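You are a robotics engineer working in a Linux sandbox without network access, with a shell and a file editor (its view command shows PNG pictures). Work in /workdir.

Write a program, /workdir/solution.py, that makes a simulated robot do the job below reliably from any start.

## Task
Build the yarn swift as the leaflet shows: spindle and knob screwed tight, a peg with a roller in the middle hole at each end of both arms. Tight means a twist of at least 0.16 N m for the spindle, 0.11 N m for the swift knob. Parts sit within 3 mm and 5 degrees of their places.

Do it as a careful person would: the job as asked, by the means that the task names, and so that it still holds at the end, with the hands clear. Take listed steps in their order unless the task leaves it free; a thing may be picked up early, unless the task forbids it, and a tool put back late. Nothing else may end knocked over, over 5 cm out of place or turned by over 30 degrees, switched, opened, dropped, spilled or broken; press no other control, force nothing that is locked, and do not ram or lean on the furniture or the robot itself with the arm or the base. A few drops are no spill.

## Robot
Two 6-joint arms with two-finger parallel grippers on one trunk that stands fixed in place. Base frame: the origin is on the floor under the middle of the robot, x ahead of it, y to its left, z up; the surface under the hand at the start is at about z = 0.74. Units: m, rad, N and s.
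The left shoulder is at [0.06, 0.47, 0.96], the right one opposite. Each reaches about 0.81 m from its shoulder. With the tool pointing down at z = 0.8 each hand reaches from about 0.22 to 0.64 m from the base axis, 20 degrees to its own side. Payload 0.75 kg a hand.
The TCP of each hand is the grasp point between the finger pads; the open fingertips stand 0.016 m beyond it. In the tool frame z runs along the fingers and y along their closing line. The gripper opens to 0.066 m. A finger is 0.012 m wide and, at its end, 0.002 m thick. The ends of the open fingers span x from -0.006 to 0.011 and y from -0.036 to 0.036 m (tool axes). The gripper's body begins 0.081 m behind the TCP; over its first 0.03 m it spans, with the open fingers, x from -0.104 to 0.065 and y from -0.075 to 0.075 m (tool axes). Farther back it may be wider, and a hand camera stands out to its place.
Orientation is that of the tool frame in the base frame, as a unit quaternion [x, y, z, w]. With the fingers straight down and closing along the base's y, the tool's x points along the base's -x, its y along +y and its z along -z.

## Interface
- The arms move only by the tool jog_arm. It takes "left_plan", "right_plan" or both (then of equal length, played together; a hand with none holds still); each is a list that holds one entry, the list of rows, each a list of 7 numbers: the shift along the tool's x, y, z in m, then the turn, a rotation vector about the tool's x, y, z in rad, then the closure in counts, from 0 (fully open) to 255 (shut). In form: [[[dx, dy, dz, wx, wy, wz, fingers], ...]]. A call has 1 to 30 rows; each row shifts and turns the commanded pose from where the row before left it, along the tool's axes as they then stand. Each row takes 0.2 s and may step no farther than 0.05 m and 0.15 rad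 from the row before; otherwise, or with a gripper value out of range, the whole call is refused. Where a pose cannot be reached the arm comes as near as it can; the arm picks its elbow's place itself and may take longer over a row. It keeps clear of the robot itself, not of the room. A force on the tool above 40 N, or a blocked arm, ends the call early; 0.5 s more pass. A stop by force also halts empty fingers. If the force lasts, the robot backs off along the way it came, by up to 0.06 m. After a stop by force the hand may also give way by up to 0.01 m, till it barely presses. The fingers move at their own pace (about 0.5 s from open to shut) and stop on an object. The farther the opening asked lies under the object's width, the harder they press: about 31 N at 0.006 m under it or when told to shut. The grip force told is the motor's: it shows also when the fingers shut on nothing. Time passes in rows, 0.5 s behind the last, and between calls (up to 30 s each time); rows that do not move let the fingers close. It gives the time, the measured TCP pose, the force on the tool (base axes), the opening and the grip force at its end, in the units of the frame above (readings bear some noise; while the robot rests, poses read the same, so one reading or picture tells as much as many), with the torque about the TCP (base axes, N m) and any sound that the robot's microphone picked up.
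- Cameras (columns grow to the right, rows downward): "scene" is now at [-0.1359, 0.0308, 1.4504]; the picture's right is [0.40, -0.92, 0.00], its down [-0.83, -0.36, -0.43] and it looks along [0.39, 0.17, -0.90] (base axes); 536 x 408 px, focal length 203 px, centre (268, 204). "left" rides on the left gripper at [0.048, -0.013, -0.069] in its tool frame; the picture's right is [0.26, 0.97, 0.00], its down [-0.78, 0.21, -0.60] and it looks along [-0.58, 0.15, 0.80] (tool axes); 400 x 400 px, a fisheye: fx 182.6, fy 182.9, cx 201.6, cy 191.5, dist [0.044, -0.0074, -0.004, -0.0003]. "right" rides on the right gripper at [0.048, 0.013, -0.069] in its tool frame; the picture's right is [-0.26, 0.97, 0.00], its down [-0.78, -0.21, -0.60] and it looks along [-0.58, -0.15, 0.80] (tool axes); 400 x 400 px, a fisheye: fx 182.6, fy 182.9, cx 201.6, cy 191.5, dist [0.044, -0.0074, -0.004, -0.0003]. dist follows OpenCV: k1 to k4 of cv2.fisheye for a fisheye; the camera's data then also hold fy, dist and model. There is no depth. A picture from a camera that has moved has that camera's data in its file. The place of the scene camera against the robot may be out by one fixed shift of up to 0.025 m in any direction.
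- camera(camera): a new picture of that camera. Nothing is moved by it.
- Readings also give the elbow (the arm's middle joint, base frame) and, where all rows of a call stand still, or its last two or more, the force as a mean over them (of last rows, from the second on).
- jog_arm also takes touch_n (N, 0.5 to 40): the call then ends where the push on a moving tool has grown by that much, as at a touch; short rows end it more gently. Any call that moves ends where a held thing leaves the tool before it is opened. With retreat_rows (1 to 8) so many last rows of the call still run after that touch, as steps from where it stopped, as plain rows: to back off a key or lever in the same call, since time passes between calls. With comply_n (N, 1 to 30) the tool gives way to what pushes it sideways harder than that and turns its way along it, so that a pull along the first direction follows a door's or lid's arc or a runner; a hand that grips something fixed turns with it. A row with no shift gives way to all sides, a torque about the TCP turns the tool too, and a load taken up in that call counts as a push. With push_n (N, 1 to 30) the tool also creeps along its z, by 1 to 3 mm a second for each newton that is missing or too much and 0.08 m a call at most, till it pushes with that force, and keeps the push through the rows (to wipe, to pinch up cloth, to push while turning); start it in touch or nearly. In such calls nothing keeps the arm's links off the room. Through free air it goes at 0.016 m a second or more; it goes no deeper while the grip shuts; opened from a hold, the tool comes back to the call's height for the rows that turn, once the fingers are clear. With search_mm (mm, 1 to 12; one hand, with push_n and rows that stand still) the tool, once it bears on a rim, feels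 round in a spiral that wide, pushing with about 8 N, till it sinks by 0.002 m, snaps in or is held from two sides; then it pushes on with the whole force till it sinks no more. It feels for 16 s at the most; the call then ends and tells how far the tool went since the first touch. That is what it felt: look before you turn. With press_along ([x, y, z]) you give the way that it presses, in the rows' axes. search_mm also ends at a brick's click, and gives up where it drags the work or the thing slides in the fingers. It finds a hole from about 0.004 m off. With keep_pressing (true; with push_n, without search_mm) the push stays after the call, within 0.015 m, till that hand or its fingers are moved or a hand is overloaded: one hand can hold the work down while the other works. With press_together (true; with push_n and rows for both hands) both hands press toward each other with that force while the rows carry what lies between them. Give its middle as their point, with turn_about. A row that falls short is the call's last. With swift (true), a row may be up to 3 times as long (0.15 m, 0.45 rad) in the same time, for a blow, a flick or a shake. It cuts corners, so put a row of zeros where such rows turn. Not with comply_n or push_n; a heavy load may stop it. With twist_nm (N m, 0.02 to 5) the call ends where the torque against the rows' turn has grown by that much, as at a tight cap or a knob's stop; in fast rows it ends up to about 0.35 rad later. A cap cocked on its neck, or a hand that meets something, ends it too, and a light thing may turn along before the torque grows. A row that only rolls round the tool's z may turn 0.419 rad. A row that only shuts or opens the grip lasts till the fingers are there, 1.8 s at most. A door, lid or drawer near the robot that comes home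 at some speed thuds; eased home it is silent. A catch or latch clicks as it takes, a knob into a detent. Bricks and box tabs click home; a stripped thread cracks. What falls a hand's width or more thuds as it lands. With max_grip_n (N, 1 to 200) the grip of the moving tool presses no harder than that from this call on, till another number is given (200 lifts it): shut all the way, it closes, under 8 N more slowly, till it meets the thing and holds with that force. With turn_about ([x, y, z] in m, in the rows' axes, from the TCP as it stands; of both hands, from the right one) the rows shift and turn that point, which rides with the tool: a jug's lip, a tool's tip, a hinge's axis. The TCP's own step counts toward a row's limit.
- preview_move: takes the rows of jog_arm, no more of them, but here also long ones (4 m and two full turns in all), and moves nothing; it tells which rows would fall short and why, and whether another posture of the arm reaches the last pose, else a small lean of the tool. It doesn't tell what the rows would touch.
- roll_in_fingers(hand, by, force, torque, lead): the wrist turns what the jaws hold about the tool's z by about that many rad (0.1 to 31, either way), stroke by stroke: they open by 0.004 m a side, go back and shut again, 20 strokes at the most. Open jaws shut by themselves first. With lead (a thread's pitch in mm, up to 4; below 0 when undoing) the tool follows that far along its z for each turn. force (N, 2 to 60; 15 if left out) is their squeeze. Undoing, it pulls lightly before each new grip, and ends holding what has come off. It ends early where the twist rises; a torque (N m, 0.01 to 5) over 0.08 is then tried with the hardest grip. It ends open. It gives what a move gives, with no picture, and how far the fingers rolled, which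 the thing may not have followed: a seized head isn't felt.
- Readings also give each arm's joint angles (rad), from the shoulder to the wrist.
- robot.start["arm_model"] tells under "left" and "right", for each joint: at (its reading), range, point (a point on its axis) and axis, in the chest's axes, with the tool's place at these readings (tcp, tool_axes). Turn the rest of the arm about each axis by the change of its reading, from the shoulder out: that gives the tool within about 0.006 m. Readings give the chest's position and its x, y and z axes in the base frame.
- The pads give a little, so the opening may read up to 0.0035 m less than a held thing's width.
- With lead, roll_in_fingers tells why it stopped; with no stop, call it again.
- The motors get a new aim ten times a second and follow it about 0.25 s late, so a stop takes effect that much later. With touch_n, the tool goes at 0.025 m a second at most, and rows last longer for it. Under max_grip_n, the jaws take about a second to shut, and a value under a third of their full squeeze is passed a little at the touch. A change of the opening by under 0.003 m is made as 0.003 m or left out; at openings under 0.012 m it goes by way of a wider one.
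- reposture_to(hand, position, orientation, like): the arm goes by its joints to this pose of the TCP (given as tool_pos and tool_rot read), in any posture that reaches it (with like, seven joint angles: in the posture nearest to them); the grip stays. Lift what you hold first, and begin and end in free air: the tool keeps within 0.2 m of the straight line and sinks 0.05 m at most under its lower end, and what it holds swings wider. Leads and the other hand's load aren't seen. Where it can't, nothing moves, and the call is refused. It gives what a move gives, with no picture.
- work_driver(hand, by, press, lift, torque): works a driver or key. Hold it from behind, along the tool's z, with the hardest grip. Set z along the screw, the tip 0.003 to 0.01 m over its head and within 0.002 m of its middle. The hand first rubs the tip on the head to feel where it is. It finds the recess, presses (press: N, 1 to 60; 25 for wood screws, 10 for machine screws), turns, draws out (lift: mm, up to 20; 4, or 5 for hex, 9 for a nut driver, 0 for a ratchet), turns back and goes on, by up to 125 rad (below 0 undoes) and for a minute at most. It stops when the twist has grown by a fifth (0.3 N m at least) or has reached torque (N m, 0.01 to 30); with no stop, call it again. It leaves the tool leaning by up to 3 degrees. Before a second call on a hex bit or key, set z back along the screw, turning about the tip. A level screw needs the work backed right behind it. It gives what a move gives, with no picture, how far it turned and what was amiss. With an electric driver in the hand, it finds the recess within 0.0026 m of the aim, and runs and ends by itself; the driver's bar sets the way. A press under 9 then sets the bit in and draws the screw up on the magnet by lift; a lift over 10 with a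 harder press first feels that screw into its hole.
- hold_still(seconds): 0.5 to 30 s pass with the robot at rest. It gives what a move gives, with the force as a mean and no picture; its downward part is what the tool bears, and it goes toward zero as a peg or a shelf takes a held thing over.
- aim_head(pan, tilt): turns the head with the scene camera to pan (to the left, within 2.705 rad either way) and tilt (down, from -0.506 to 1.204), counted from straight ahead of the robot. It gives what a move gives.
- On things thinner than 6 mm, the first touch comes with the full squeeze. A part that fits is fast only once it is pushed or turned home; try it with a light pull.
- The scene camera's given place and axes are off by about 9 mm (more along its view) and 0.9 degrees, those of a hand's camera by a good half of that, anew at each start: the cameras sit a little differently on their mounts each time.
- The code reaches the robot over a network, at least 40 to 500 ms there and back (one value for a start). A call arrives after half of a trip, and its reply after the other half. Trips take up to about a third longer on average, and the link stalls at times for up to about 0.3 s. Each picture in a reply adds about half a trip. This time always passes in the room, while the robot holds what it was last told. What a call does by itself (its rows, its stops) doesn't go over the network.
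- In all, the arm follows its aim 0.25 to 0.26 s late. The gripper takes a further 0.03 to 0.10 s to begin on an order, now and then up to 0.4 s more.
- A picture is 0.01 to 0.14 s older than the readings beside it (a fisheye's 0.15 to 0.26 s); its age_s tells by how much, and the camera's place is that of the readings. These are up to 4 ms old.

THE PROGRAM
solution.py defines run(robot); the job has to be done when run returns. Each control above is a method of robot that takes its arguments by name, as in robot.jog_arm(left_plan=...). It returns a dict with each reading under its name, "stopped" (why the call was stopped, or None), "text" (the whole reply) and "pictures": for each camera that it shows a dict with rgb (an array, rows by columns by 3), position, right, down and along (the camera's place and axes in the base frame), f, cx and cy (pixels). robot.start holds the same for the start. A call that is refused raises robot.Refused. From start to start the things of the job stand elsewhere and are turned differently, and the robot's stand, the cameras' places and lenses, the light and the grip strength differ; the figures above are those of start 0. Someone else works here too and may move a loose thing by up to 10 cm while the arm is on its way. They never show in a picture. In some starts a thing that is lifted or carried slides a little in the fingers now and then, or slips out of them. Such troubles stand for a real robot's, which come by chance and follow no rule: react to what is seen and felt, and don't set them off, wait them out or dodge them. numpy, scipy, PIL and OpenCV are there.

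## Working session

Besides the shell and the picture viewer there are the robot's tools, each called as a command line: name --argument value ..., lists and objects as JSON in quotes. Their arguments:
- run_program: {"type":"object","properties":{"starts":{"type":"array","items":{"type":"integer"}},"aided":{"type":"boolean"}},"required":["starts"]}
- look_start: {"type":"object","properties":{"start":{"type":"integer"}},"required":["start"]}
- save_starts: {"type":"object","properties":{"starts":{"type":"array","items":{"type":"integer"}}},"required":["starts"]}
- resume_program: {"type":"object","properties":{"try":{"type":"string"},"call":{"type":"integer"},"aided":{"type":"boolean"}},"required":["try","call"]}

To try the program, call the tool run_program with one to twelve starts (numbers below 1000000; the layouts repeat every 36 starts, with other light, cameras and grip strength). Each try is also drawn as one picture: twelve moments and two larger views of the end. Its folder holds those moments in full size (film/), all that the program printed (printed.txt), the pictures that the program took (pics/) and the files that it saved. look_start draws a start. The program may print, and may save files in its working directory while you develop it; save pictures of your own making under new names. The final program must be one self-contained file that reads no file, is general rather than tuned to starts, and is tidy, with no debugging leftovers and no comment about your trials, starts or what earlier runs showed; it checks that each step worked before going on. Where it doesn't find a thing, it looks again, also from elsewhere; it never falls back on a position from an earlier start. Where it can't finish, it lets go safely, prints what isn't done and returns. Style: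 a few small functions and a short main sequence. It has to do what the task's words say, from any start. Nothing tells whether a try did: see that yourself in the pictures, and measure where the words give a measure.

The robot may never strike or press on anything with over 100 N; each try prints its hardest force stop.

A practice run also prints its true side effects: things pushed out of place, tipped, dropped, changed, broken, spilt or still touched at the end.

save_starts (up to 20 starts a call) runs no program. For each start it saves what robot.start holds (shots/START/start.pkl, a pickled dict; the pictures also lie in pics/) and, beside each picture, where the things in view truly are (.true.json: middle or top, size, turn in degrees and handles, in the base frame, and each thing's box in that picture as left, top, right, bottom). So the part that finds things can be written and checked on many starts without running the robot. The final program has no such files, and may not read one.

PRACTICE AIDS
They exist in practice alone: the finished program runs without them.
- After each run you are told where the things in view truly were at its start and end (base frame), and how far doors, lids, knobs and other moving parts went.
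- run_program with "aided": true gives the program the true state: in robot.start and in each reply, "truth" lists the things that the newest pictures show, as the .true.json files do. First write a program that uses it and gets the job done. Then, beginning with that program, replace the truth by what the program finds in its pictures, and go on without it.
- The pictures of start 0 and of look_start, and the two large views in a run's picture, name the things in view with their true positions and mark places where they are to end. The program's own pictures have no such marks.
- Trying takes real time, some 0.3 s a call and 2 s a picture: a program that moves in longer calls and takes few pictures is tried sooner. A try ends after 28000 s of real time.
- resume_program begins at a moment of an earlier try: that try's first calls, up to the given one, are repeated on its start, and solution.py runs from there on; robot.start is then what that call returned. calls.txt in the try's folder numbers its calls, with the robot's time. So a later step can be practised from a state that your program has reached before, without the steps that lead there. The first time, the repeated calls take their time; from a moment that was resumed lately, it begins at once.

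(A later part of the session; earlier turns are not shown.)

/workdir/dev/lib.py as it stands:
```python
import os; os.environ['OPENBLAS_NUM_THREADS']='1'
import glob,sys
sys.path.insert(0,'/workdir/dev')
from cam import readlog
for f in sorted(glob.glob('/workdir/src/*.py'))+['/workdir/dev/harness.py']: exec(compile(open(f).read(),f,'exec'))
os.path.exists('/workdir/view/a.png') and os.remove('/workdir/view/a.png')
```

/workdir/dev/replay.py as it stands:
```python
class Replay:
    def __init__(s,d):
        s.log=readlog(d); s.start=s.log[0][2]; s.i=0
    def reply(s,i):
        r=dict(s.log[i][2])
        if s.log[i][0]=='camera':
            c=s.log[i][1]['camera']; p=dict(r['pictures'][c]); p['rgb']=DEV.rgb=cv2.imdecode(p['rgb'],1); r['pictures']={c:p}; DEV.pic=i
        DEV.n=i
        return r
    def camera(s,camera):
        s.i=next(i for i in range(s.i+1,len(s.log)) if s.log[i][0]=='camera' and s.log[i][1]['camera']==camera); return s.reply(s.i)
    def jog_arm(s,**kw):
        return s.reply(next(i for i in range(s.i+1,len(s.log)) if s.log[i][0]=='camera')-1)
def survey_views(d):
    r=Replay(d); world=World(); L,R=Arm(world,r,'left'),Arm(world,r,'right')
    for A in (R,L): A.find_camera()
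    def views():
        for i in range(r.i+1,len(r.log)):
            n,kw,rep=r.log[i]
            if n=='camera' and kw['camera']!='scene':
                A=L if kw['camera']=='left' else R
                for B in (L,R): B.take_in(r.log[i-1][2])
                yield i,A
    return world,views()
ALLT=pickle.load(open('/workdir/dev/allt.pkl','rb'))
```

```bash
cd /workdir && cat src/g_find.py src/h_skills.py
```

```text
# ---------------------------------------------------------------- finding parts

STRIDE = 3 * MM  # of the maps in which parts are sought


def unexplained(view, bodies):
    """A mask of the pixels that show neither the robot nor one of these bodies."""
    pixels = np.mgrid[:400:2, :400:2].T.reshape(-1, 2) + .5
    clear = view.inside(pixels) & (cast(view, pixels, view.screens + bodies)[1] < 0)
    return cv2.resize(clear.reshape(200, 200).astype(np.float32), (400, 400))


def footprints(part, pose):
    """Masks, seen from above, of a part's first solid, of all of it and of a band around it."""
    half = int(norm(part.high - part.low) / 2 / STRIDE) + 6
    masks = np.zeros((len(part.solids), 2 * half + 1, 2 * half + 1), np.float32)
    for mask, solid in zip(masks, part.solids):
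        corners = (apply(pose, solid.corners)[:, :2] * .95 / STRIDE + half).round().astype(np.int32)
        cv2.fillConvexPoly(mask, cv2.convexHull(corners), 1)
    whole = masks.max(0)
    return masks[0], whole, cv2.dilate(whole, disc(5 * CELL)) - cv2.dilate(whole, disc(2 * CELL))


def sightings(view, part, clear):
    """Poses on the table, the likeliest first, where a patch of the part's colour has its size."""
    colour, bare = part.solids[0].colour[:3], bareness(view.image)
    coloured = resemblance(view.image, colour, .07 + .25 * norm(unit(colour) - unit(np.ones(3))), .48)
    layers = np.dstack([coloured * clear, (1 - bare) * clear + .5 * (1 - clear), bare * clear + .5 * (1 - clear)])
    ground = view.camera.pose[:2, 3] + STRIDE * np.mgrid[-150:151, -150:151].T
    near = norm(ground - view.camera.pose[:2, 3], axis=2) < .3
    found = []
    for lying, yaws in postures(part):
        top = apply(resting(part, np.zeros(2), 0., lying), part.solids[0].corners)[:, 2].max() - lying * part.high[0]
        maps = view.sample(view.project(np.dstack([ground, np.full(near.shape, top)])), layers)
        for yaw in yaws:
            masks = footprints(part, resting(part, np.zeros(2), yaw, lying))
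            if maps[..., 0].sum() < .5 * masks[0].sum():
                break
            score = near * np.prod([cv2.filter2D(maps[..., k], -1, mask / mask.sum()) for k, mask in enumerate(masks)], 0)
            for _ in range(2):
                spot = ground.reshape(-1, 2)[score.argmax()]
                found.append((score.max(), resting(part, spot, yaw, lying)))
                score[norm(ground - spot, axis=2) < .03] = 0
    found.sort(key=lambda sighting: -sighting[0])
    DEV.scores = [round(float(s), 2) for s, _ in found[:3]]  #dev
    return [pose for score, pose in found[:3] if score > .22]


def postures(part):
    """The ways in which a part can rest: whether it lies on its side, and the headings that look different."""
    if part.kind in (*BARS, RACK):
        return [(False, np.arange(0, 180, 4) * DEG)]
    return [(False, [0.])] * (part.kind not in (SPINDLE, PEG)) + [(True, np.arange(0, 360, 15) * DEG)] * (part.kind == SPINDLE or part.dropped)


def distinctness(view, part, others):
    """How far (0 to 1) the picture has the part's colours within its outline and bare table around it."""
    corners = view.project(apply(part.pose, lattice(part.low, part.high, .05))).round().astype(int)
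    (left, top), (right, bottom) = (corners.min(0) - 8).clip(0, 390), (corners.max(0) + 8).clip(10, 400)
    pixels = np.mgrid[left:right, top:bottom].T
    _, owner, colour = cast(view, np.vstack(pixels), [part, *others, *view.screens])
    owner = np.where(view.inside(pixels), owner.reshape(pixels.shape[:2]), 99)
    seen, own = view.sample(pixels), (owner == 0).astype(np.uint8)
    core = cv2.distanceTransform(own, cv2.DIST_L2, 3).clip(1, 2) - 1
    band = (cv2.distanceTransform(1 - own, cv2.DIST_L2, 3) < 6) & (owner != 0)
    open_ = band & (cv2.distanceTransform((owner < 0).astype(np.uint8), cv2.DIST_L2, 3) > 2)
    hidden = band & (owner > len(others)) & (part.kind not in (*BARS, RACK))
    alike = norm(unit(seen) - unit(colour.reshape(seen.shape)), axis=2) < .14
    within = (core * alike * (1 - resemblance(seen, np.full(3, .9), .04, .3))).sum() / (core.sum() + 1)
    around = ((bareness(seen) * open_).sum() + 20) / (open_.sum() + .5 * hidden.sum() + 20)
    DEV.shares = np.round([within, around], 2).tolist()  #dev
    return min(within, around)


def spot(view, part, needed):
    """Seeks a part in the picture, and takes its place from there if outline and colours fit."""
    world, rack = part.world, part.world.all(RACK)[0]
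    others = [other for other in world.known(but=part.family()) if not other.missing]
    places = [(None, pose, ON_TABLE * 4 if pose[2, 2] > .7 else spread(4, 4, 4, 4, 4, 8))
              for pose in sightings(view, part, unexplained(view, others))]
    if part.kind in (PEG, SPINDLE) and rack.shown and not rack.missing:
        holes = [rack.pose @ frame((x * MM, 0, 4 * MM)) for x in RACK_HOLES]
        places[:0] = [(rack, hole, spread(.2, .2, .2, .7, .7, 0)) for hole in holes
                      if all(norm(gap(hole, other.pose)[:3]) > .01 for other in others if other is not rack)]
    if part.dropped and part.seat.parent:
        places.append((part.seat.parent, part.seat.pose, spread(.5, .5, 5, 3, 3, 3)))
    for parent, pose, doubt in places:
        memory = world.memory()
        part.put(parent, pose, doubt)
        if parent is None:
            part.tie_to(view.camera)
        DEV.shares = None  #dev
        fits = part in world.fit(view, [part], needed - .15 * (part.kind in (*BARS, RACK)))
        confirmed = fits and (parent or part.shown > 15 and distinctness(view, part, others) > needed)
        if fits: say('SPOT', part.kind, DEV.scores, part.shown, part.found, (part.centre / MM).round(), DEV.shares, confirmed)  #dev
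        if confirmed:
            part.missing = False
            return True
        world.recall(memory)
    return False


LOOKALIKES = {KNOB: (*BARS, RACK), SPINDLE: (ROLLER, RACK), PEG: (RACK, PALE)}


def spot_missing(view, world, needed):
    """Seeks the missing parts, the large ones first, but none while a part that looks like it is missing."""
    for part in sorted(world.parts, key=lambda part: -np.prod(part.high - part.low) * (part.kind not in LOOKALIKES)):
        if part.missing and not any(other.missing and other.kind in LOOKALIKES.get(part.kind, ()) for other in world.parts):
            spot(view, part, needed)


def tell_feet_apart(view, world):
    """Weighs which of the two dark bars has its notch up, and swaps their names if need be."""
    pair = world.all(BASE) + world.all(FOOT)
    for part, other in (pair, pair[::-1]):
        for sign, solids in ((1, part.solids), (-1, other.solids)):
            edges = outline(view, [Body(solids, part.pose)], world.known(but=[part]))
            edges = edges[abs(edges["local"][:, 0]) < .02]
            if len(edges) and part.found > .5 and not part.missing:
                part.votes += sign * edges["weight"] @ (match(view, edges, edges["pixel"], 1)[1] - .5)
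    say('VOTES', [round(float(part.votes)) for part in pair])  #dev
    if pair[0].votes + pair[1].votes < 0 and not any(part.parent for part in pair):
        for part, kind in zip(pair, (FOOT, BASE)):
            part.kind, part.solids, part.votes = kind, SHAPES[kind], -part.votes


def map_table(view, world):
    """Notes where the table is bare; what else stands on it counts as high, and the wide leaflet as leaning back."""
    ground = np.dstack([CORNER + CELL * np.mgrid[:GRID[1], :GRID[0]].T, np.full(GRID, TABLE)])
    near = norm(ground - view.camera.pose[:3, 3], axis=2) < .6
    world.bare += near * view.sample(view.project(ground), bareness(view.image) * unexplained(view, []))
    bare = cv2.morphologyEx((world.bare > .9).astype(np.uint8), cv2.MORPH_OPEN, disc(8 * MM))
    bare |= cv2.dilate((heights_of(world.known()) > TABLE + MM).astype(np.uint8), disc(8 * MM))
    bare = cv2.morphologyEx(bare, cv2.MORPH_CLOSE, disc(.02))
    rim = max(cv2.findContours(bare, cv2.RETR_EXTERNAL, cv2.CHAIN_APPROX_SIMPLE)[0], key=cv2.contourArea)
    table = cv2.fillConvexPoly(np.zeros_like(bare), cv2.convexHull(rim), 1)
    standing = cv2.morphologyEx(table & ~bare, cv2.MORPH_OPEN, disc(.02)) * (ground[..., 0] > .4)
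    inward = cv2.distanceTransform(standing, cv2.DIST_L2, 5) * CELL
    leaflet = cv2.distanceTransform((inward < .07).astype(np.uint8), cv2.DIST_L2, 5) * CELL < .11
    heights = np.where(leaflet, (.02 + 2 * inward).clip(0, .3), .2) * standing
    world.backdrop = (TABLE + heights + 2 * MM * (1 - (table & bare))).astype(np.float32)


# ---------------------------------------------------------------- looking around

# Places of the hand (x, y and yaw in degrees) from which the cameras see all of the table.
POSTS = [(.34, .82, 0), (.48, .8, 90), (.5, .58, 90), (.58, .6, 0), (.33, .47, 0), (.48, .4, -90), (.55, .2, 0),
         (.43, .17, -90), (.32, .12, 0), (.32, -.05, 0), (.32, -.28, 0), (.45, -.33, 90), (.55, -.14, 0), (.42, -.12, 90)]


def facing(arm, point, yaw=0., tilt=0.):
    """A pose with the fingers down, tilted away from the shoulder."""
    away = heading(point - shoulder(arm.side))
    return frame(point) @ turned(Z, away) @ turned(Y, -tilt * DEG) @ turned(Z, yaw * DEG - away) @ DOWN


def park(arm):
    rest = facing(arm, np.array([.38, .12 + .48 * arm.side, .97]))
    if norm(gap(arm.pose, rest)[:3]) > .05:
        travel(arm, rest)


def go(arm, pose):
    """Clears the other hand away and moves this one to a pose in free air."""
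    park(next(other for other in arm.world.arms if other is not arm))
    travel(arm, pose)
    arm.regain_aim()


def look_from(world, x, y, yaw, needed=.7):
    """Seeks the missing parts from high over a place, or from as near to it as a hand comes."""
    arm = world.arms[int(y < 0)]
    away = np.array([max(x, .3), y, .96]) - shoulder(arm.side)
    go(arm, facing(arm, shoulder(arm.side) + unit(away) * min(norm(away), .58), yaw, 15 * (norm(away) > .54)))
    arm.grip(WIDE)
    arm.look()
    spot_missing(arm.view, world, needed)
    tell_feet_apart(arm.view, world)
    return arm.view


def find_missing(world):
    """Looks for missing parts where they last were, then all over the table, each round from other places."""
    for needed, shift in ((.7, (-.02, .03, 25)), (.62, (.03, -.04, -25)), (.55, (-.05, 0, 50))):
        last_seen = [(*part.centre[:2], yaw) for yaw in (0, 80) for part in world.known() if part.missing]
        for post in last_seen[:4] + POSTS[::-1]:
            missing = [part.kind for part in world.parts if part.missing]
            if not missing:
                return
            say('MISSING', missing)  #dev
            look_from(world, *np.add(post, shift), needed)
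    raise Trouble(f"the {missing[0]} is not to be found")


# ---------------------------------------------------------------- handling a part

IN_FINGERS = spread(.5, .1, .5, .15, 1, .2)  # how far a held part may shift between two looks
IN_SEAT = spread(.5, .5, 1.5, 1, 1, 1)
PLAY = {BASE: 1.5 * ON_TABLE, RACK: 2 * ON_TABLE, FOOT: spread(.1, .1, 0, 0, 0, .7),
        PALE: spread(.1, .1, .1, 1, 1, 3), RED: spread(.1, .1, 0, .2, .2, .7)}


class Seat:
    """Where a part belongs on another one, or on the table; entry is the height in mm at which they first meet."""

    def __init__(self, parent, local, entry=0.):
        self.parent, self.local, self.entry = parent, local, entry * MM

    pose = Node.pose

    def miss(self, part):
        """The step from the nearest of the part's right poses to its actual one."""
        return min((gap(twin, part.pose) for twin in twins(part, self.pose)), key=norm)

    def has(self, part):
        miss = self.miss(part)
        near = norm(miss[:3]) < (2.8 if self.parent else 15) * MM and norm(miss[3:5]) < 4.5 * DEG
        if part.kind == PEG:
            near = norm(miss[:2]) < 4 * MM and miss[2] < 4 * MM and norm(miss[3:5]) < 15 * DEG
        return near and part.parent is self.parent and not part.missing


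def top_of(part):
    return max(apply(part.pose, solid.corners)[:, 2].max() for solid in part.solids)


def unsettle(part):
    """Allows for the shifts that a touch brings about in all that is joined to this part."""
    for member in part.lineage()[-1].family():
        if member.kind in PLAY:
            member.loosen(PLAY[member.kind])


def see(arm, part, scale=1.):
    """Makes sure by a look that a part is where it is thought to be, allowing for more and more of a shift."""
    for scale in (scale, 4, 10):
        if part.parent is arm:
            part.loosen(scale * IN_FINGERS, TIP)
        else:
            part.loosen(scale * (IN_SEAT if part.parent or part.pose[2, 2] < .7 else ON_TABLE))
        if part in arm.look():
            return
        say('NOT SEEN', part.kind, part.shown, part.found)  #dev
        if isinstance(part.parent, Part):
            unsettle(part)
    root = part.lineage()[-1]
    for member in root.family() if root.kind == RACK else [part]:
        member.missing = part.parent is not arm
    raise Trouble(f"the {part.kind} is not where it was thought to be")


def reach_for(arm, part, grasp):
    """Brings the open fingers down around a part."""
    over = min(top_of(part) - apply(part.pose @ grasp, TIP)[2], .035) + .012
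    go(arm, raised(part.pose @ grasp, over + .04))
    arm.grip(HOLDS[part.kind][3] + 16 * MM)
    see(arm, part, 0)
    for trust in (1, .5):
        arm.approach(raised(part.pose @ grasp, over), trust)
    see(arm, part, .3)
    for height in (.009, .004, 0):
        arm.line(raised(part.pose @ grasp, height), .005, .5 if height else 0)
        miss = apply(arm.pose, TIP) - apply(part.pose @ grasp, TIP)
        say('at grasp', miss / MM)  #dev
        if miss[2] > height + 5 * MM:
            raise Trouble(f"the fingers have met something beside the {part.kind}")


def squared(part, tool):
    """The pose of a part once the shutting pads have centred it and turned its long axis their way."""
    along, height = HOLDS[part.kind][:2]
    across, axis = tool[:3, 1], part.pose[:3, 0 if along else 2]
    held = min(apply(part.pose, np.array([(along, 0, height), (-along, 0, height)])), key=lambda point: norm(point - tool[:3, 3]))
    turn = turn_onto(axis, unit(axis - axis @ across * across))
    return frame(held - (held - tool[:3, 3]) @ across * across, turn) @ frame(-held) @ part.pose


def take(arm, part, grasp):
    """Grips a part and lifts it clear."""
    reach_for(arm, part, grasp)
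    arm.grip(0)
    say('GRIP', part.kind, arm.opening / MM)  #dev
    unsettle(part)
    if abs(arm.opening + 1.5 * MM - HOLDS[part.kind][3]) > 4 * MM:
        raise Trouble(f"the fingers have missed the {part.kind}")
    part.put(arm, squared(part, arm.pose), spread(1.2, .4, 1.2, .5, 1.5, .6), TIP)
    arm.line(raised(arm.pose, .035), .005)
    see(arm, part, 0)


def line_up(arm, part, seat):
    """Holds the part just over its seat; gives the tool's pose with the part in place."""
    options = twins(part, seat.pose)
    cost = strain(arm, options @ inv(part.local), arm.opening + 12 * MM, Relief(arm.world, but=[part]))
    if cost.min() >= NEVER:
        raise Trouble(f"the {part.kind} cannot be put in place as it is held")
    twin = inv(seat.pose) @ options[cost.argmin()]

    def tool():
        return seat.pose @ twin @ inv(part.local)

    go(arm, raised(tool(), seat.entry + .035))
    for attempt in range(7):
        see(arm, part, 3 if attempt == 0 else 1)
        miss = gap(seat.pose, part.pose @ inv(twin))
        say('LINE UP', mm(miss))  #dev
        if attempt > 1 and norm(miss[:2]) < (.5 + .12 * attempt) * MM or attempt and not seat.parent:
            break
        arm.approach(raised(tool(), seat.entry + (.012 if attempt == 0 else .004)), 1 / min(attempt + 1, 3))
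    return tool()


def sink(arm, tool, push):
    """Lowers the held part until the tool has this pose, feeling around wherever it catches."""
    def height():
        return apply(arm.pose, TIP)[2] - apply(tool, TIP)[2]

    caught = 0
    while height() > 1.2 * MM:
        before = height()
        if caught > 3:
            raise Trouble(f"the {arm.load.kind} does not go in")
        if caught:
            turns = np.arange(1, 25) * np.pi / 4
            radius = np.sin(turns / 6) * (1 + caught) * MM
            stir = np.c_[np.cos(turns), np.sin(turns), np.zeros((24, 3)), 8 * np.sin(turns * .6)] * radius[:, None]
            arm.run(arm.joints_for(nudge(raised(tool, before), stir)), push)
        else:
            arm.line(raised(tool, max(before - 9 * MM, -MM)), .003)
        say('sink', caught, height() / MM, mm(gap(tool, arm.pose)), arm.force)  #dev
        caught = caught + 1 if before - height() < 3 * MM else 0
        if caught and height() < 2.5 * MM:
            break
    arm.run(arm.joints_for(np.array([tool] * 3)), push)


def let_go(arm, part, parent):
    """Opens the fingers, draws the hand up and sees where the part has come to rest."""
    arm.line(arm.pose)
    pose = part.pose @ raised(DOWN, part.high[2]) if part.pose[2, 2] < -.7 else part.pose
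    if parent:
        part.put(parent, pose, IN_SEAT * (1, 1, 1, 4, 4, 1) if part.kind == PEG else IN_SEAT)
    elif pose[2, 2] < .7:
        part.put(None, resting(part, part.centre, heading(pose[:3, 2]), True), spread(5, 5, .3, .5, .5, 5), part.centre)
    else:
        part.put(None, resting(part, part.centre, heading(pose[:3, 0])), ON_TABLE)
    unsettle(part)
    arm.grip(arm.opening + 14 * MM)
    arm.line(raised(arm.pose, .05), .01)
    see(arm, part, .5)


def put_down(arm, part, seat):
    sink(arm, line_up(arm, part, seat), 4 if seat.parent else 2)
    let_go(arm, part, seat.parent)
    say('PLACED', part.kind, mm(seat.miss(part)))  #dev


def set_aside(arm):
    """Puts what a hand holds on the table, wherever that is easiest."""
    part, relief = arm.load, Relief(arm.world, but=[arm.load])
    put_down(arm, part, Seat(None, min(stopovers(part, relief), key=lambda stop: strain(
        arm, twins(part, stop) @ inv(part.local), arm.opening + 12 * MM, relief).min())))


def back_off(world):
    """After a mishap, lifts the hands clear and gives up for lost what they no longer hold."""
    for arm in world.arms:
        if arm.load:
            arm.take_in(arm.robot.hold_still(seconds=1))
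        if (part := arm.load) and arm.opening < EMPTY:
            part.put(None, resting(part, part.centre, heading(part.pose[:3, 0])), ON_TABLE)
            part.missing = part.dropped = True
        if not arm.load and arm.closure == 255:
            arm.grip(arm.opening + 12 * MM)
        if arm.pose[2, 3] < .94:
            arm.line(raised(arm.pose, .04), .01)
            arm.regain_aim()
    unsettle(world.all(BASE)[0])


def persist(world, attempt, times=8):
    """Repeats an attempt until it tells that its work is done, backing off after each mishap."""
    trouble = None
    for _ in range(times):
        try:
            if trouble:
                back_off(world)
            trouble = None
            if attempt():
                return
        except Trouble as mishap:
            trouble = mishap
            say('TROUBLE', trouble)  #dev
    raise trouble or Trouble("it did not come out right")


def bring(part, seat):
    """Gets a part to its seat, from wherever it is."""
    world, part.seat, goals = part.world, seat, []

    def attempt():
        if part.parent not in world.arms:
            find_missing(world)
            if seat.has(part):
                return True
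            cost, arm, grasp, stop = route(part, seat.pose)
            if cost >= NEVER:
                raise Trouble(f"no hand can get the {part.kind} to its place")
            goals[:] = [seat if stop is None else Seat(None, stop)] * 3
            take(arm, part, grasp)
        if goals:
            put_down(part.parent, part, goals.pop())
        else:
            set_aside(part.parent)
        return seat.has(part)

    persist(world, attempt, 12)
    checkpoint(world, 'done ' + part.kind)  #dev
```

```bash
cd /workdir && cat src/i_work.py src/j_main.py dev/harness.py dev/mk.sh /tmp/x.py
```

```text
# ---------------------------------------------------------------- screwing, pressing and turning

SWING = 2.6  # rad that the wrist turns to either side


def stroke(arm, part, level, push, idle, goal, step):
    """Grips a screw part anew and turns it clockwise until the twist beyond the idle one reaches the goal.

    Gives the highest such twist that was felt steadily, and adds the readings of free running to idle.
    """
    def tools(angles):
        point = np.r_[part.pose[:2, 3], part.parent.pose[2, 3] + level]
        return frame(point) @ turned(Z, heading(point - shoulder(arm.side)) + angles) @ DOWN @ frame(-TIP)

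    if norm(apply(arm.pose, TIP) - apply(tools(0), TIP)) > .01:
        go(arm, raised(tools(SWING), .1))
        arm.grip(HOLDS[part.kind][3] + 16 * MM)
        see(arm, part, 0)
    else:
        arm.run(arm.joints_for(raised(tools(np.arange(SWING, arm.joints[5] - .14, -.14)[::-1]), .003)))
    arm.approach(raised(tools(SWING), .02), .5)
    see(arm, part, .3)
    arm.approach(tools(SWING), .5)
    arm.grip(0)
    angle, best, heavy = SWING, 0., 0.
    while angle > step - SWING and best < goal and heavy < 1.2:
        arm.run(arm.joints_for(tools(angle - step * np.array([1, 2, 3]) / 3)), push)
        angle, twist = angle - step, arm.twist - np.median(idle)
        if twist > .07:
            twist = arm.steady_twist() - np.median(idle)
        if twist > .06:
            best, heavy, step = max(best, twist), heavy + step, .1
            say('twist', angle, twist, arm.force, (apply(arm.pose, TIP)[2] - TABLE) / MM)  #dev
        elif not heavy:
            idle.append(arm.twist)
    say('STROKE', part.kind, part.local[2, 3] / MM, 'turned', SWING - angle, 'idle', np.median(idle), 'best', best, arm.force, (apply(arm.pose, TIP)[2] - TABLE) / MM, arm.opening / MM)  #dev
    arm.line(arm.pose)
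    arm.grip(HOLDS[part.kind][3] + 16 * MM)
    unsettle(part)
    return best


def screw_tight(arm, part, home, level, push, needed):
    """Screws a part down to its home height until two strokes have felt more than the needed twist."""
    idle, twists = [.04], []

    def attempt():
        goal, left = needed + max(.065 - .01 * len(twists), .01), part.local[2, 3] - home * MM
        twists.append(stroke(arm, part, level * MM, push, idle, goal, .1 if twists else .25 if left < 2 * MM else .42))
        if twists[-1] < .1:
            twists.clear()
            part.local = raised(part.local, -np.clip(left, 0, .8 * MM))
        return sum(twist > goal for twist in twists) > 1 and part.local[2, 3] < (home + 2) * MM

    persist(arm.world, attempt, 20)
    arm.line(raised(arm.pose, top_of(part) + .02 - apply(arm.pose, TIP)[2]), .01)
    see(arm, part, .3)
    checkpoint(arm.world, 'tight ' + part.kind)  #dev


def measure(arm, part):
    """Looks at a part from both sides, which tells its height."""
    above = raised(arm.pose, .01)
    for side in (1, -1):
        arm.line(above @ frame((.01, side * .05, 0)))
        see(arm, part, 0)


def press(peg, seat):
    """Pushes a peg into its hole with the shut fingertips, going along as the swift's arm dips."""
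    world, hole = peg.world, apply(seat.pose, peg.high * Z)
    outward, proud = unit((hole - seat.parent.pose[:3, 3]) * (1, 1, 0)), seat.miss(peg)[2]
    ways = [(arm, facing(arm, hole, heading(hole - shoulder(arm.side)) / DEG, tilt) @ frame(-TIP - X * min(tilt / 2, 4) * MM))
            for arm in world.arms for tilt in (0, 8, 16, 24, 32, 40)]
    relief = Relief(world, but=[peg])
    arm, tool = min(ways, key=lambda way: strain(way[0], raised(way[1], [.05]), 0, relief) + norm(way[0].pose[:3, 3] - hole))

    def over_top(height):
        return frame(apply(peg.pose, peg.high * Z) - hole + height * Z) @ tool

    go(arm, over_top(.04))
    arm.grip(0)
    for trust in (1, .5):
        arm.approach(over_top(.025), trust)
    see(arm, peg, .3)
    arm.approach(over_top(.004), .5)
    start = over_top(0)[2, 3]
    arm.line(over_top(-.003), .002)
    for push in (3, 5, 7, 9, 11, 13, 15, 18, 21, 24, 27, 27):
        sunk = start - arm.pose[2, 3]
        dip = max(0, sunk - proud * np.clip((push - 8) / 10, 0, 1))
        arm.run(arm.joints_for(np.array([frame(.6 * dip * outward + (arm.pose[2, 3] - tool[2, 3]) * Z) @ tool] * 3)), push)
        say('press', push, (arm.pose[:3, 3] - tool[:3, 3]) @ np.c_[outward, np.cross(Z, outward), Z] / MM, arm.force, near_truth(hole))  #dev
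        if sunk > .045:
            break
    arm.line(frame((arm.pose[2, 3] - tool[2, 3]) * Z * (arm.pose[2, 3] > tool[2, 3])) @ tool, .003)
    arm.line(raised(tool, .045), .006)
    peg.put(seat.parent, raised(seat.pose, 2 * MM), spread(.2, .2, 3, 2, 2, 0))
    unsettle(peg)
    see(arm, peg, 0)
    measure(arm, peg)
    say('PRESSED', mm(seat.miss(peg)), near_truth(hole))  #dev
    return seat.miss(peg)[2] < 2 * MM


def turn_arms(arm, pale, yaw):
    """Turns the swift's arms, one of them between the open fingers, to this heading on the base."""
    def attempt():
        angle = wrap(yaw - heading(pale.local[:3, 0]))
        if abs(angle) < 3 * DEG:
            return True
        hub = frame(pale.pose[:3, 3]) @ turned(Z, heading(pale.pose[:3, 0]))
        cages = turned(Z, np.arange(4) * np.pi / 2)[:, None] @ frame((.075, 0, .011)) @ turned(Z, [0, np.pi]) @ DOWN @ frame(-TIP)
        arcs = hub @ turned(Z, angle * np.sin(np.linspace(0, np.pi / 2, int(abs(angle) / .06) + 4))) @ np.vstack(cages)[:, None]
        relief = Relief(arm.world)
        arc = arcs[np.argmin(strain(arm, arcs[:, 0], .045, relief) + strain(arm, raised(arcs, .1), .045, relief).max(1))]
        grasp = inv(pale.pose) @ arc[0]
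        go(arm, raised(arc[0], .05))
        arm.grip(.05)
        see(arm, pale, 0)
        arm.approach(raised(pale.pose @ grasp, .02), 1)
        arm.line(pale.pose @ grasp, .005)
        arm.grip(.031)
        pale.local = pale.local @ turned(Z, angle)
        arm.run(arm.joints_for(arc))
        arm.grip(.05)
        arm.line(raised(arm.pose, .05), .01)
        unsettle(pale)
        see(arm, pale, 0)
        say('TURNED', heading(pale.local[:3, 0]) / DEG)  #dev

    persist(arm.world, attempt)


# ---------------------------------------------------------------- the place for the swift

def at(z, yaw=0, x=0):
    return frame((x * MM, 0, z * MM)) @ turned(Z, yaw * DEG)


def choose_site(base, foot):
    """A pose for the base where the arms can turn, both hands reach one end, and little has to be moved."""
    world = base.world
    small = [part for part in world.parts if part.kind not in (*BARS, RACK) and part.parent is None]
    spots = lattice((.39, .04, TABLE), (.5, .34, TABLE), .01)
    sites = frame(spots)[:, None] @ turned(Z, np.arange(-200, -20, 7.5) * DEG)
    fixed, everything = Relief(world, but=[base, foot, *small, *world.all(SPINDLE)]), Relief(world, but=[base, *small])
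    sweep = np.vstack(apply(turned(Z, np.arange(120) * 3 * DEG), lattice((.06, 0, .06), (.196, 0, .06), .02)))
    cost = 2. * ~everything.bare_under(base, sites, .02)
    for margin, price in ((.008, NEVER), (.016, 1), (.03, .3)):
        cost += price * ((fixed.room(spots[:, None] + sweep, margin) < 0)[:, None] | ~fixed.bare_under(base, sites, margin)
                         | ~fixed.bare_under(foot, sites @ at(0, 90), margin))
    offsets = abs(apply(inv(sites), np.array([part.centre for part in small]))[..., :2])
    cost += .4 * ((offsets.max(-1) < .19) & (offsets.min(-1) < .055)).sum(-1)
    for point, side, reach in ((.15 * X, -1, .55), (0 * X, 1, .5)):
        cost += 12 * (norm((apply(sites, point[None]) - shoulder(side))[..., 0, :2], axis=-1) - reach).clip(0)
    say('SITE', cost.min(), mm(gap(np.eye(4), np.vstack(sites)[cost.argmin()])))  #dev
    if cost.min() >= NEVER:
        raise Trouble("there is no room for the swift")
    return np.vstack(sites)[cost.argmin()]


def built_before(part, site):
    """The pose that a loose part will have in the swift, and the relief once all that comes before it is in place."""
    places = [(BASE, at(0)), (FOOT, at(0, 90)), (SPINDLE, at(7)), (SLEEVE, at(36)), (THRUST, at(56)), (PALE, at(64)),
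              (RED, at(64, 90)), (WASHER, at(84)), (KNOB, at(101))]
    places += [(kind, at(z, yaw) @ at(0, 0, 150)) for kind, z in ((PEG, 68), (ROLLER, 84)) for yaw in (90, 180, 270, 0)]
    bodies = [Body(SHAPES[kind], site @ local) for kind, local in places]
    turn = max(number for number, (kind, _) in enumerate(places) if kind == part.kind)
    return bodies[turn].pose, Relief(part.world, but=[part], more=bodies[:turn])


def lay_ready(part, site, in_the_way=False):
    """Moves a part to where it will be easy to fetch, unless it is that already and not in the way."""
    goal, then = built_before(part, site)
    first, last = holds(part, part.pose, Relief(part.world, but=[part])).min(2), holds(part, goal, then).min(2)
    staying = (holds(part, part.pose, then).min(2) + last).min() + NEVER * in_the_way
    if staying < 3:
        return
    places, best = stopovers(part, then), (staying, None)
    for place in places:
        there = holds(part, place, then).min(2)
        best = min(best, (min((first + there).min(), 5) / 2 + min((there + last).min(), 9 + there.min()), place), key=lambda way: way[0])
    say('ASIDE', part.kind, staying, len(places), best[0])  #dev
    if best[1] is not None:
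        bring(part, Seat(None, best[1]))
    elif in_the_way:
        raise Trouble(f"there is no room to put the {part.kind} aside")


def clear_site(world, site):
    """Moves aside the parts that lie where the stand will be."""
    for part in world.parts[::-1]:
        if part.kind not in (BASE, PALE, RED, RACK) and part.parent is None:
            ground = CORNER + CELL * np.argwhere(heights_of([part]).T > TABLE + MM)
            x, y = abs((ground - site[:2, 3]) @ site[:2, :2]).T
            covered = (x < .145) & (y < .029) | (part.kind != FOOT) & ((y < .145) & (x < .029) | (np.hypot(x, y) < .075))
            if covered.any():
                lay_ready(part, site, in_the_way=True)


# ---------------------------------------------------------------- the job

def survey(world):
    """find the parts"""
    for arm in world.arms:
        arm.regain_aim()
        arm.find_camera()
    for post in POSTS:
        map_table(look_from(world, *post), world)
    find_missing(world)


def lay_cross(world):
    """lay the cross foot on the base"""
    base, foot = world.all(BASE) + world.all(FOOT)
    site = choose_site(base, foot)
    clear_site(world, site)
    bring(base, Seat(None, site))
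    if base.pose[:3, 0] @ site[:3, 0] < 0:
        base.local = base.local @ at(0, 180)
    bring(foot, Seat(base, at(0, 90), 20))


def fit_spindle(world):
    """screw in the spindle"""
    base, spindle = world.all(BASE) + world.all(SPINDLE)
    bring(spindle, Seat(base, at(7), 10))
    screw_tight(world.arms[0], spindle, home=2, level=25, push=6, needed=.16)


def stack_arms(world):
    """put on the sleeve, the washers and the arms"""
    base, sleeve, thrust, pale, red, washer = (world.all(kind)[0] for kind in (BASE, SLEEVE, THRUST, PALE, RED, WASHER))
    bring(sleeve, Seat(base, at(36), 70))
    bring(thrust, Seat(base, at(56), 50))
    for part in [washer, *world.all(KNOB), *world.all(ROLLER)]:
        lay_ready(part, base.pose)
    bring(pale, Seat(base, at(64), 42))
    if pale.local[0, 0] < 0:
        pale.local = pale.local @ at(0, 180)
    bring(red, Seat(pale, at(0, 90), 42))
    bring(washer, Seat(base, at(84), 22))


def fit_knob(world):
    """screw on the knob"""
    base, knob = world.all(BASE) + world.all(KNOB)
    bring(knob, Seat(base, at(101), 5))
    screw_tight(world.arms[0], knob, home=94, level=99, push=3, needed=.11)


def fit_pegs(world):
    """press in the pegs"""
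    pale, red = world.all(PALE) + world.all(RED)
    for quarter, peg in enumerate(sorted(world.all(PEG), key=lambda peg: norm(peg.centre - pale.centre))):
        turn_arms(world.arms[0], pale, quarter * np.pi / 2)
        holes = [Seat(arm, at(4, 0, x)) for arm in (pale, red) for x in (-150, 150)]
        hole = max(holes, key=lambda hole: (inv(pale.parent.pose) @ hole.pose)[0, 3])
        persist(world, lambda: bring(peg, Seat(hole.parent, hole.local @ at(10), 6)) or press(peg, hole), 5)


def fit_rollers(world):
    """put the rollers on the pegs"""
    pale, rollers = world.all(PALE)[0], world.all(ROLLER)
    for quarter in (3, 2, 1, 0):
        turn_arms(world.arms[0], pale, quarter * np.pi / 2)
        peg = max(world.all(PEG), key=lambda peg: (inv(pale.parent.pose) @ peg.pose)[0, 3])
        seat = Seat(peg, at(20 - peg.local[2, 3] / MM), 69)
        roller = min(rollers, key=lambda roller: holds(roller, roller.pose, Relief(world, but=[roller])).min())
        bring(roller, seat)
        rollers.remove(roller)
    turn_arms(world.arms[0], pale, 0)


def stand_clear(world):
    """Sets down whatever is still held and takes both hands away."""
    def attempt():
        for arm in world.arms:
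            if arm.load:
                set_aside(arm)
            park(arm)
        return True

    persist(world, attempt, 3)


STEPS = [survey, lay_cross, fit_spindle, stack_arms, fit_knob, fit_pegs, fit_rollers]



# ================================================================ development harness
import pickle, os, time, sys, traceback
np.set_printoptions(precision=1, suppress=True, linewidth=200)
class DEV: out=None; n=0; t=0; rgb=None; pic=0; notes=[]; truth={}; save=True; view=None
def say(*a):
    if DEV.out is None: DEV.out=open('log.txt','w')
    print('[%d %.0f]'%(DEV.n,DEV.t),*[round(float(x),3) if isinstance(x,(float,np.floating)) else x for x in a],file=DEV.out,flush=True)
def note(view,edges,found):
    if not DEV.save: return
    if DEV.view is not view: DEV.view=view; DEV.notes=[]
    DEV.notes.append((view.project(edges['point']),found)); k=3
    im=cv2.resize(((DEV.rgb/255.)**.8*255).astype(np.uint8)[:330,:,::-1],None,fx=k,fy=k,interpolation=cv2.INTER_CUBIC)
    for P,F in DEV.notes:
        for p,f in zip(np.round((P+.5)*k-.5).astype(int).tolist(),F): cv2.circle(im,p,1,(0,255,0) if f>.4 else (0,0,255),-1)
    os.makedirs('o',exist_ok=True); cv2.imwrite('o/%04d.jpg'%DEV.pic,im,[cv2.IMWRITE_JPEG_QUALITY,85])
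class Logged:
    def __init__(s,robot):
        s._r=robot; s.start=robot.start; s.Refused=robot.Refused; s._f=open('log.pkl','wb'); s._keep('start',{},robot.start)
    def _keep(s,name,kw,r):
        DEV.t=r.get('t',DEV.t); r=dict(r)
        if name=='camera':
            c=kw['camera']; DEV.rgb=r['pictures'][c]['rgb']; DEV.pic=DEV.n
            r['pictures']={c:{**r['pictures'][c],'rgb':cv2.imencode('.png',DEV.rgb)[1]}}
        if r.get('truth'): DEV.truth=r['truth']
        pickle.dump((name,kw,r),s._f); s._f.flush()
    def __getattr__(s,name):
        if name.startswith('_'): raise AttributeError(name)
        def call(**kw):
            r=getattr(s._r,name)(**kw); DEV.n+=1; s._keep(name,kw,r)
            more={k:v for k,v in kw.items() if not k.endswith('_plan')}
            extra=[l for l in r['text'].split('\n') if l and not l.startswith(('left_','right_','chest','head','t:','left joints','right joints','stopped'))]
            if name!='camera' and (more or extra or r['stopped']): say('CALL',name,more,r['stopped'],' | '.join(extra)[:500])
            return r
        return call
    def __reduce__(s): return (str,('robot',))
def mm(step): return np.r_[step[:3]/MM,step[3:]/DEG]
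class Pick(pickle.Pickler):
    def persistent_id(s,o):
        if isinstance(o,Logged): return 'robot'
        if isinstance(o,type) and globals().get(o.__name__) is o and o.__module__==__name__: return 'class:'+o.__name__
        if isinstance(o,View): return 'none'
        if isinstance(o,list):
            for k,v in SHAPES.items():
                if v is o: return 'shape:'+k
class Unpick(pickle.Unpickler):
    def persistent_load(s,p):
        return s.robot if p=='robot' else None if p=='none' else globals()[p[6:]] if p[:5]=='class' else SHAPES[p[6:]]
def checkpoint(state,label=''):
    os.makedirs('c',exist_ok=True); say('CHECKPOINT',label)
    with open('c/%04d.pkl'%DEV.n,'wb') as f: Pick(f,1).dump(state)
def restore(path,robot):
    u=Unpick(open(path,'rb')); u.robot=robot; DEV.n=int(path[-8:-4]); return u.load()
def true_pose(t):
    if t['tilt']>45:
        R=rot(Z*t['yaw']*DEG)@rot(X*t['tilt']*DEG)
    else: R=rot(Z*t['yaw']*DEG)
    return frame(np.array(t['centre'])-R[:,2]*t['size'][2]/2,R)
def start_number(): return int(os.getcwd().split('start')[-1].split('_')[0])
def from_truth(world):
    ts=pickle.load(open('/workdir/dev/allt.pkl','rb'))[start_number()%36]
    for t in ts:
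        p=next((p for p in world.all(t['name']) if not p.known),None)
        if p: p.put(None,true_pose(t),spread(2,2,.5,.5,.5,5) if p.kind==SPINDLE else ON_TABLE*.5); p.loose=p.kind==SPINDLE
    t=sorted([t for t in ts if t['name']==PEG],key=lambda t:t['centre'][1])[2]
    world.all(RACK)[0].put(None,frame([*t['centre'][:2],TABLE],rot(Z*t['yaw']*DEG)),ON_TABLE)
    K={0:(.2,-.085),2:(.238,-.257),3:(.26,-.06),6:(.251,-.217),8:(.214,-.04)}
    if start_number()%36 in K: world.all(KNOB)[0].put(None,frame([*K[start_number()%36],TABLE]),ON_TABLE)
def report(world): say('SEEN',' '.join('%s:%.0f/%.2f'%(p.kind.split()[-1] if p.kind not in(PALE,RED,THRUST) else p.kind.split()[0],p.shown,p.found) for p in world.known() if p.shown>8))
_look=Arm.look
def look(self):
    os.makedirs('c',exist_ok=True)
    with open('c/%04d.pkl'%DEV.n,'wb') as f: Pick(f,1).dump(self.world)
    t=time.process_time(); r=_look(self); report(self.world); say('  wobble',mm(self.local[:6]),'cpu',time.process_time()-t); return r
Arm.look=look

def all_truth(): return DEV.truth if isinstance(DEV.truth,list) else sum(DEV.truth.values(),[])
def near_truth(p): return [(t['name'][:3],t['centre'],t['tilt']) if t['name']==PEG else t['tilt'] for t in all_truth() if t['name'] in(BASE,PALE) or t['name']==PEG and norm(t['centre'][:2]-p[:2])<.05]
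def resume(robot,path):
    world=restore('/workdir/runs/'+path,robot)
    for A in world.arms: A.take_in(robot.start)
    return world
def run(robot):
    robot=Logged(robot); t0=time.time()
    if RESUME: world=resume(robot,RESUME)
    else: world=World(); Arm(world,robot,'left'); Arm(world,robot,'right')
    try:
        for step in STEPS[FIRST:LAST]:
            say('STEP',step.__name__,'real %.0f'%(time.time()-t0)); step(world); robot.camera(camera='scene'); checkpoint(world,'after '+step.__name__)
        stand_clear(world); robot.camera(camera='scene'); say('FINISHED','real %.0f'%(time.time()-t0))
    except Exception as e:
        say('FAILED',traceback.format_exc()[-900:] if not isinstance(e,Trouble) else e); print('FAILED',e)
RESUME,FIRST,LAST=None,0,None
#!/bin/bash
# dev build: sources + harness + given experiment
cd /workdir; (echo "import os; os.environ['OPENBLAS_NUM_THREADS']='1'"; cat src/*.py dev/harness.py "$@") > solution.py; python3 -c "import ast;ast.parse(open('solution.py').read())"
def peg_truth(arm,label,seat):
    T=all_truth(); b=[t for t in T if t['name']==BASE][0]; pale=[t for t in T if t['name']==PALE][0]; red=[t for t in T if t['name']==RED][0]
    ds=[rot(Z*(pale['yaw']+90*i)*DEG)[:,0] for i in range(4)]; d=min(ds,key=lambda d:norm(b['centre']+.15*d-seat.pose[:3,3]))
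    p=min([t for t in T if t['name']==PEG],key=lambda t:norm(t['centre']-(b['centre']+.15*d+.1*Z)))
    v=np.subtract(p['centre'],b['centre'])/MM; M=np.c_[d,np.cross(Z,d),Z]
    say(label,'peg %3.0f %2.0f %3.0f t%d/%d/%d'%(v@d-150,v@np.cross(Z,d),v[2]-100.5,p['tilt'],pale['tilt'],red['tilt']),'tip',(apply(arm.pose,TIP)-apply(seat.pose,.085*Z))@M/MM,'f',arm.force@M)
def run(robot):
    robot=Logged(robot); world=resume(robot,'032_start7/c/0694.pkl'); arm=world.arms[1]; peg=arm.load; seat=Seat(peg.seat.parent,at(4,0,peg.seat.local[0,3]/MM))
    robot.camera(camera='scene'); arm.look()
    twin=min(twins(peg,seat.pose),key=lambda t:norm(gap(t,peg.pose)[3:])); tool=twin@inv(peg.local)
    hub=apply(seat.parent.pose,.01*Z); out=unit((seat.pose[:3,3]-hub)*(1,1,0))
    def dipped(a): return frame(hub)@turned(np.cross(Z,out),a*DEG)@frame(-hub)
    arm.line(raised(tool,.011),.003); peg_truth(arm,'in',seat)
    proud=.013
    for top in (5,8,11):
        arm.run(arm.joints_for(dipped(np.linspace(1.5,5,6))@raised(tool,proud))); peg_truth(arm,'dip',seat)
        for push in np.arange(2,top+1,1.5):
            pose=dipped(5+.15*push)@tool
            arm.run(arm.joints_for(raised(pose,[arm.pose[2,3]-pose[2,3]]*3)),push); peg_truth(arm,'push %.1f'%push,seat)
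        proud=arm.pose[2,3]-pose[2,3]
        arm.run(arm.joints_for(dipped(np.linspace(6,0.5,6))@raised(tool,proud))); peg_truth(arm,'back %.1f'%(proud/MM),seat)
        arm.grip(.022); arm.take_in(robot.hold_still(seconds=1)); peg_truth(arm,'OPEN',seat)
        arm.grip(0)
```

```bash
cd /workdir && cat dev/l dev/lg dev/ed.py dev/bias.py dev/relook.py dev/tr.py; W=170 dev/l 032 7 925 1000 | head -90
```

```text
#!/bin/bash
# l run start from to [grep -v pattern]
d=/workdir/runs/$(printf %03d $1)_start$2; awk -v a=$3 -v b=$4 '{n=substr($1,2)+0} n>=a&&n<=b' $d/log.txt | grep -v "wobble\|None stops so far\|reposture_to\|hold_still\|${5:-SEEN\|approach\|SPOT\|VOTES}" | sed 's/  */ /g; s/\[ /[/g' | cut -c1-${W:-200}
#!/bin/bash
# lg run start [grep -v pattern] 
d=/workdir/runs/$(printf %03d $1)_start$2; grep -v "wobble\|reposture_to\|${3:-SEEN}" $d/log.txt | cut -c1-${W:-220}; tail -n 6 $d/printed.txt
def path(p): return p if p[0]=='/' else '/workdir/'+p if '/' in p else __import__('glob').glob('/workdir/src/%s*'%p)[0]
def sub(p,a,b,n=1):
    p=path(p); s=open(p).read(); assert s.count(a)==n,(s.count(a),a); open(p,'w').write(s.replace(a,b))
def span(p,a,b,new):
    p=path(p); s=open(p).read(); i=s.index(a); j=s.index(b,i+1) if b else len(s); open(p,'w').write(s[:i]+new+s[j:])
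exec(open('/workdir/dev/relook.py').read()); DEV.save=False
import re
kinds=os.environ.get('K','')
for name in sys.argv[1:]:
    r=Again(name); L=open(r.dir+'/log.txt').read().split('\n')
    ns=[(int(l.split()[0][1:]),l.split()[2]) for l in L if re.match(r'\[\d+ \d+\] (LINE|sink)',l)]
    for (n,a),(m,b) in zip(ns,ns[1:]):
        if a!='LINE' or b!='sink': continue
        w=r.world(n-1); arm=w.arms[r.log[n][1]['camera']=='right']; p=arm.load
        if not p.seat.parent or norm(gap(p.seat.pose,p.pose)[:2])>.01 or kinds and not any(k in p.kind for k in kinds.split(',')): continue
        r.look(w,n); par=p.seat.parent
        now=lambda q:[t for t in r.log[n][2]['truth'] if t['name']==q.kind and norm(t['centre']-q.centre)<.03]
        if not now(p) or not now(par): continue
        tp,tq=now(p)[0],now(par)[0]
        d=p.centre-par.centre; td=np.subtract(tp['centre'],tq['centre'])
        if p.kind==PEG: td=rot(Z*wrap(heading(par.pose[:3,0])-tq['yaw']*DEG,np.pi))@td
        e=d-td; ex=unit(arm.pose[:3,0]*[1,1,0]); ey=unit(arm.pose[:3,1]*[1,1,0])
        g=max(int(l.split()[0][1:]) for l in L if 'GRIP' in l and int(l.split()[0][1:])<n); w0=r.world(g+1); l0=w0.arms[w.arms.index(arm)].load.local
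        print(name[4:],n,p.kind,arm.name[0],'pitch %.0f'%np.degrees(np.arcsin(arm.pose[2,0])),'err',np.array([e@ex,e@ey,e[2]])/MM,'tilt %.1f blind %.1f true %d'%(tilt(p),np.degrees(np.arccos(abs((arm.pose@l0)[2,2]))),tp['tilt']),'drift',np.r_[(apply(p.local@inv(l0),TIP)-TIP)/MM,gap(l0,p.local)[3:]/DEG])
exec(open('/workdir/dev/lib.py').read()); exec(open('/workdir/dev/replay.py').read()); exec(open('/workdir/dev/worlds.py').read())
os.makedirs('/tmp/re',exist_ok=True); os.chdir('/tmp/re')
def say(*a): pass
class Again(Replay):
    def __init__(s,name,first=0):
        s.dir=glob.glob('/workdir/runs/'+name)[0]; Replay.__init__(s,s.dir); s.log=[None]*first+s.log
    def world(s,n):
        w=restore_any(s.dir+'/c/%04d.pkl'%n)
        for a in w.arms: a.robot=s
        return w
    def look(s,w,n):
        arm=w.arms[s.log[n][1]['camera']=='right']; k=n-1
        while s.log[k][0]=='camera': k-=1
        for a in w.arms: a.take_in(s.log[k][2])
        s.i=n-1; return arm,_look(arm)
    def truth(s,n,name):
        for k in range(n,0,-1):
            t=[t for t in s.log[k][2].get('truth') or [] if t['name']==name]
            if t: return t
def tilt(p): return np.degrees(np.arccos(p.pose[2,2]))
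import sys,glob
sys.path.insert(0,'/workdir/dev')
from cam import readlog
# tr.py run first_call names...
d=glob.glob('/workdir/runs/'+sys.argv[1])[0]; n0=int(sys.argv[2]); last={}
for i,(name,kw,r) in enumerate(readlog(d)):
    for t in r.get('truth') or []:
        if any(k in t['name'] for k in sys.argv[3:]):
            v=(t['centre'],t['yaw'],t['tilt'])
            if v not in last.setdefault(t['name'],[])[-(8 if t['name'] in('wooden peg','yarn roller') else 1):]: last[t['name']].append(v); print(n0+i,round(r.get('t',0)),t['name'],*v)
```

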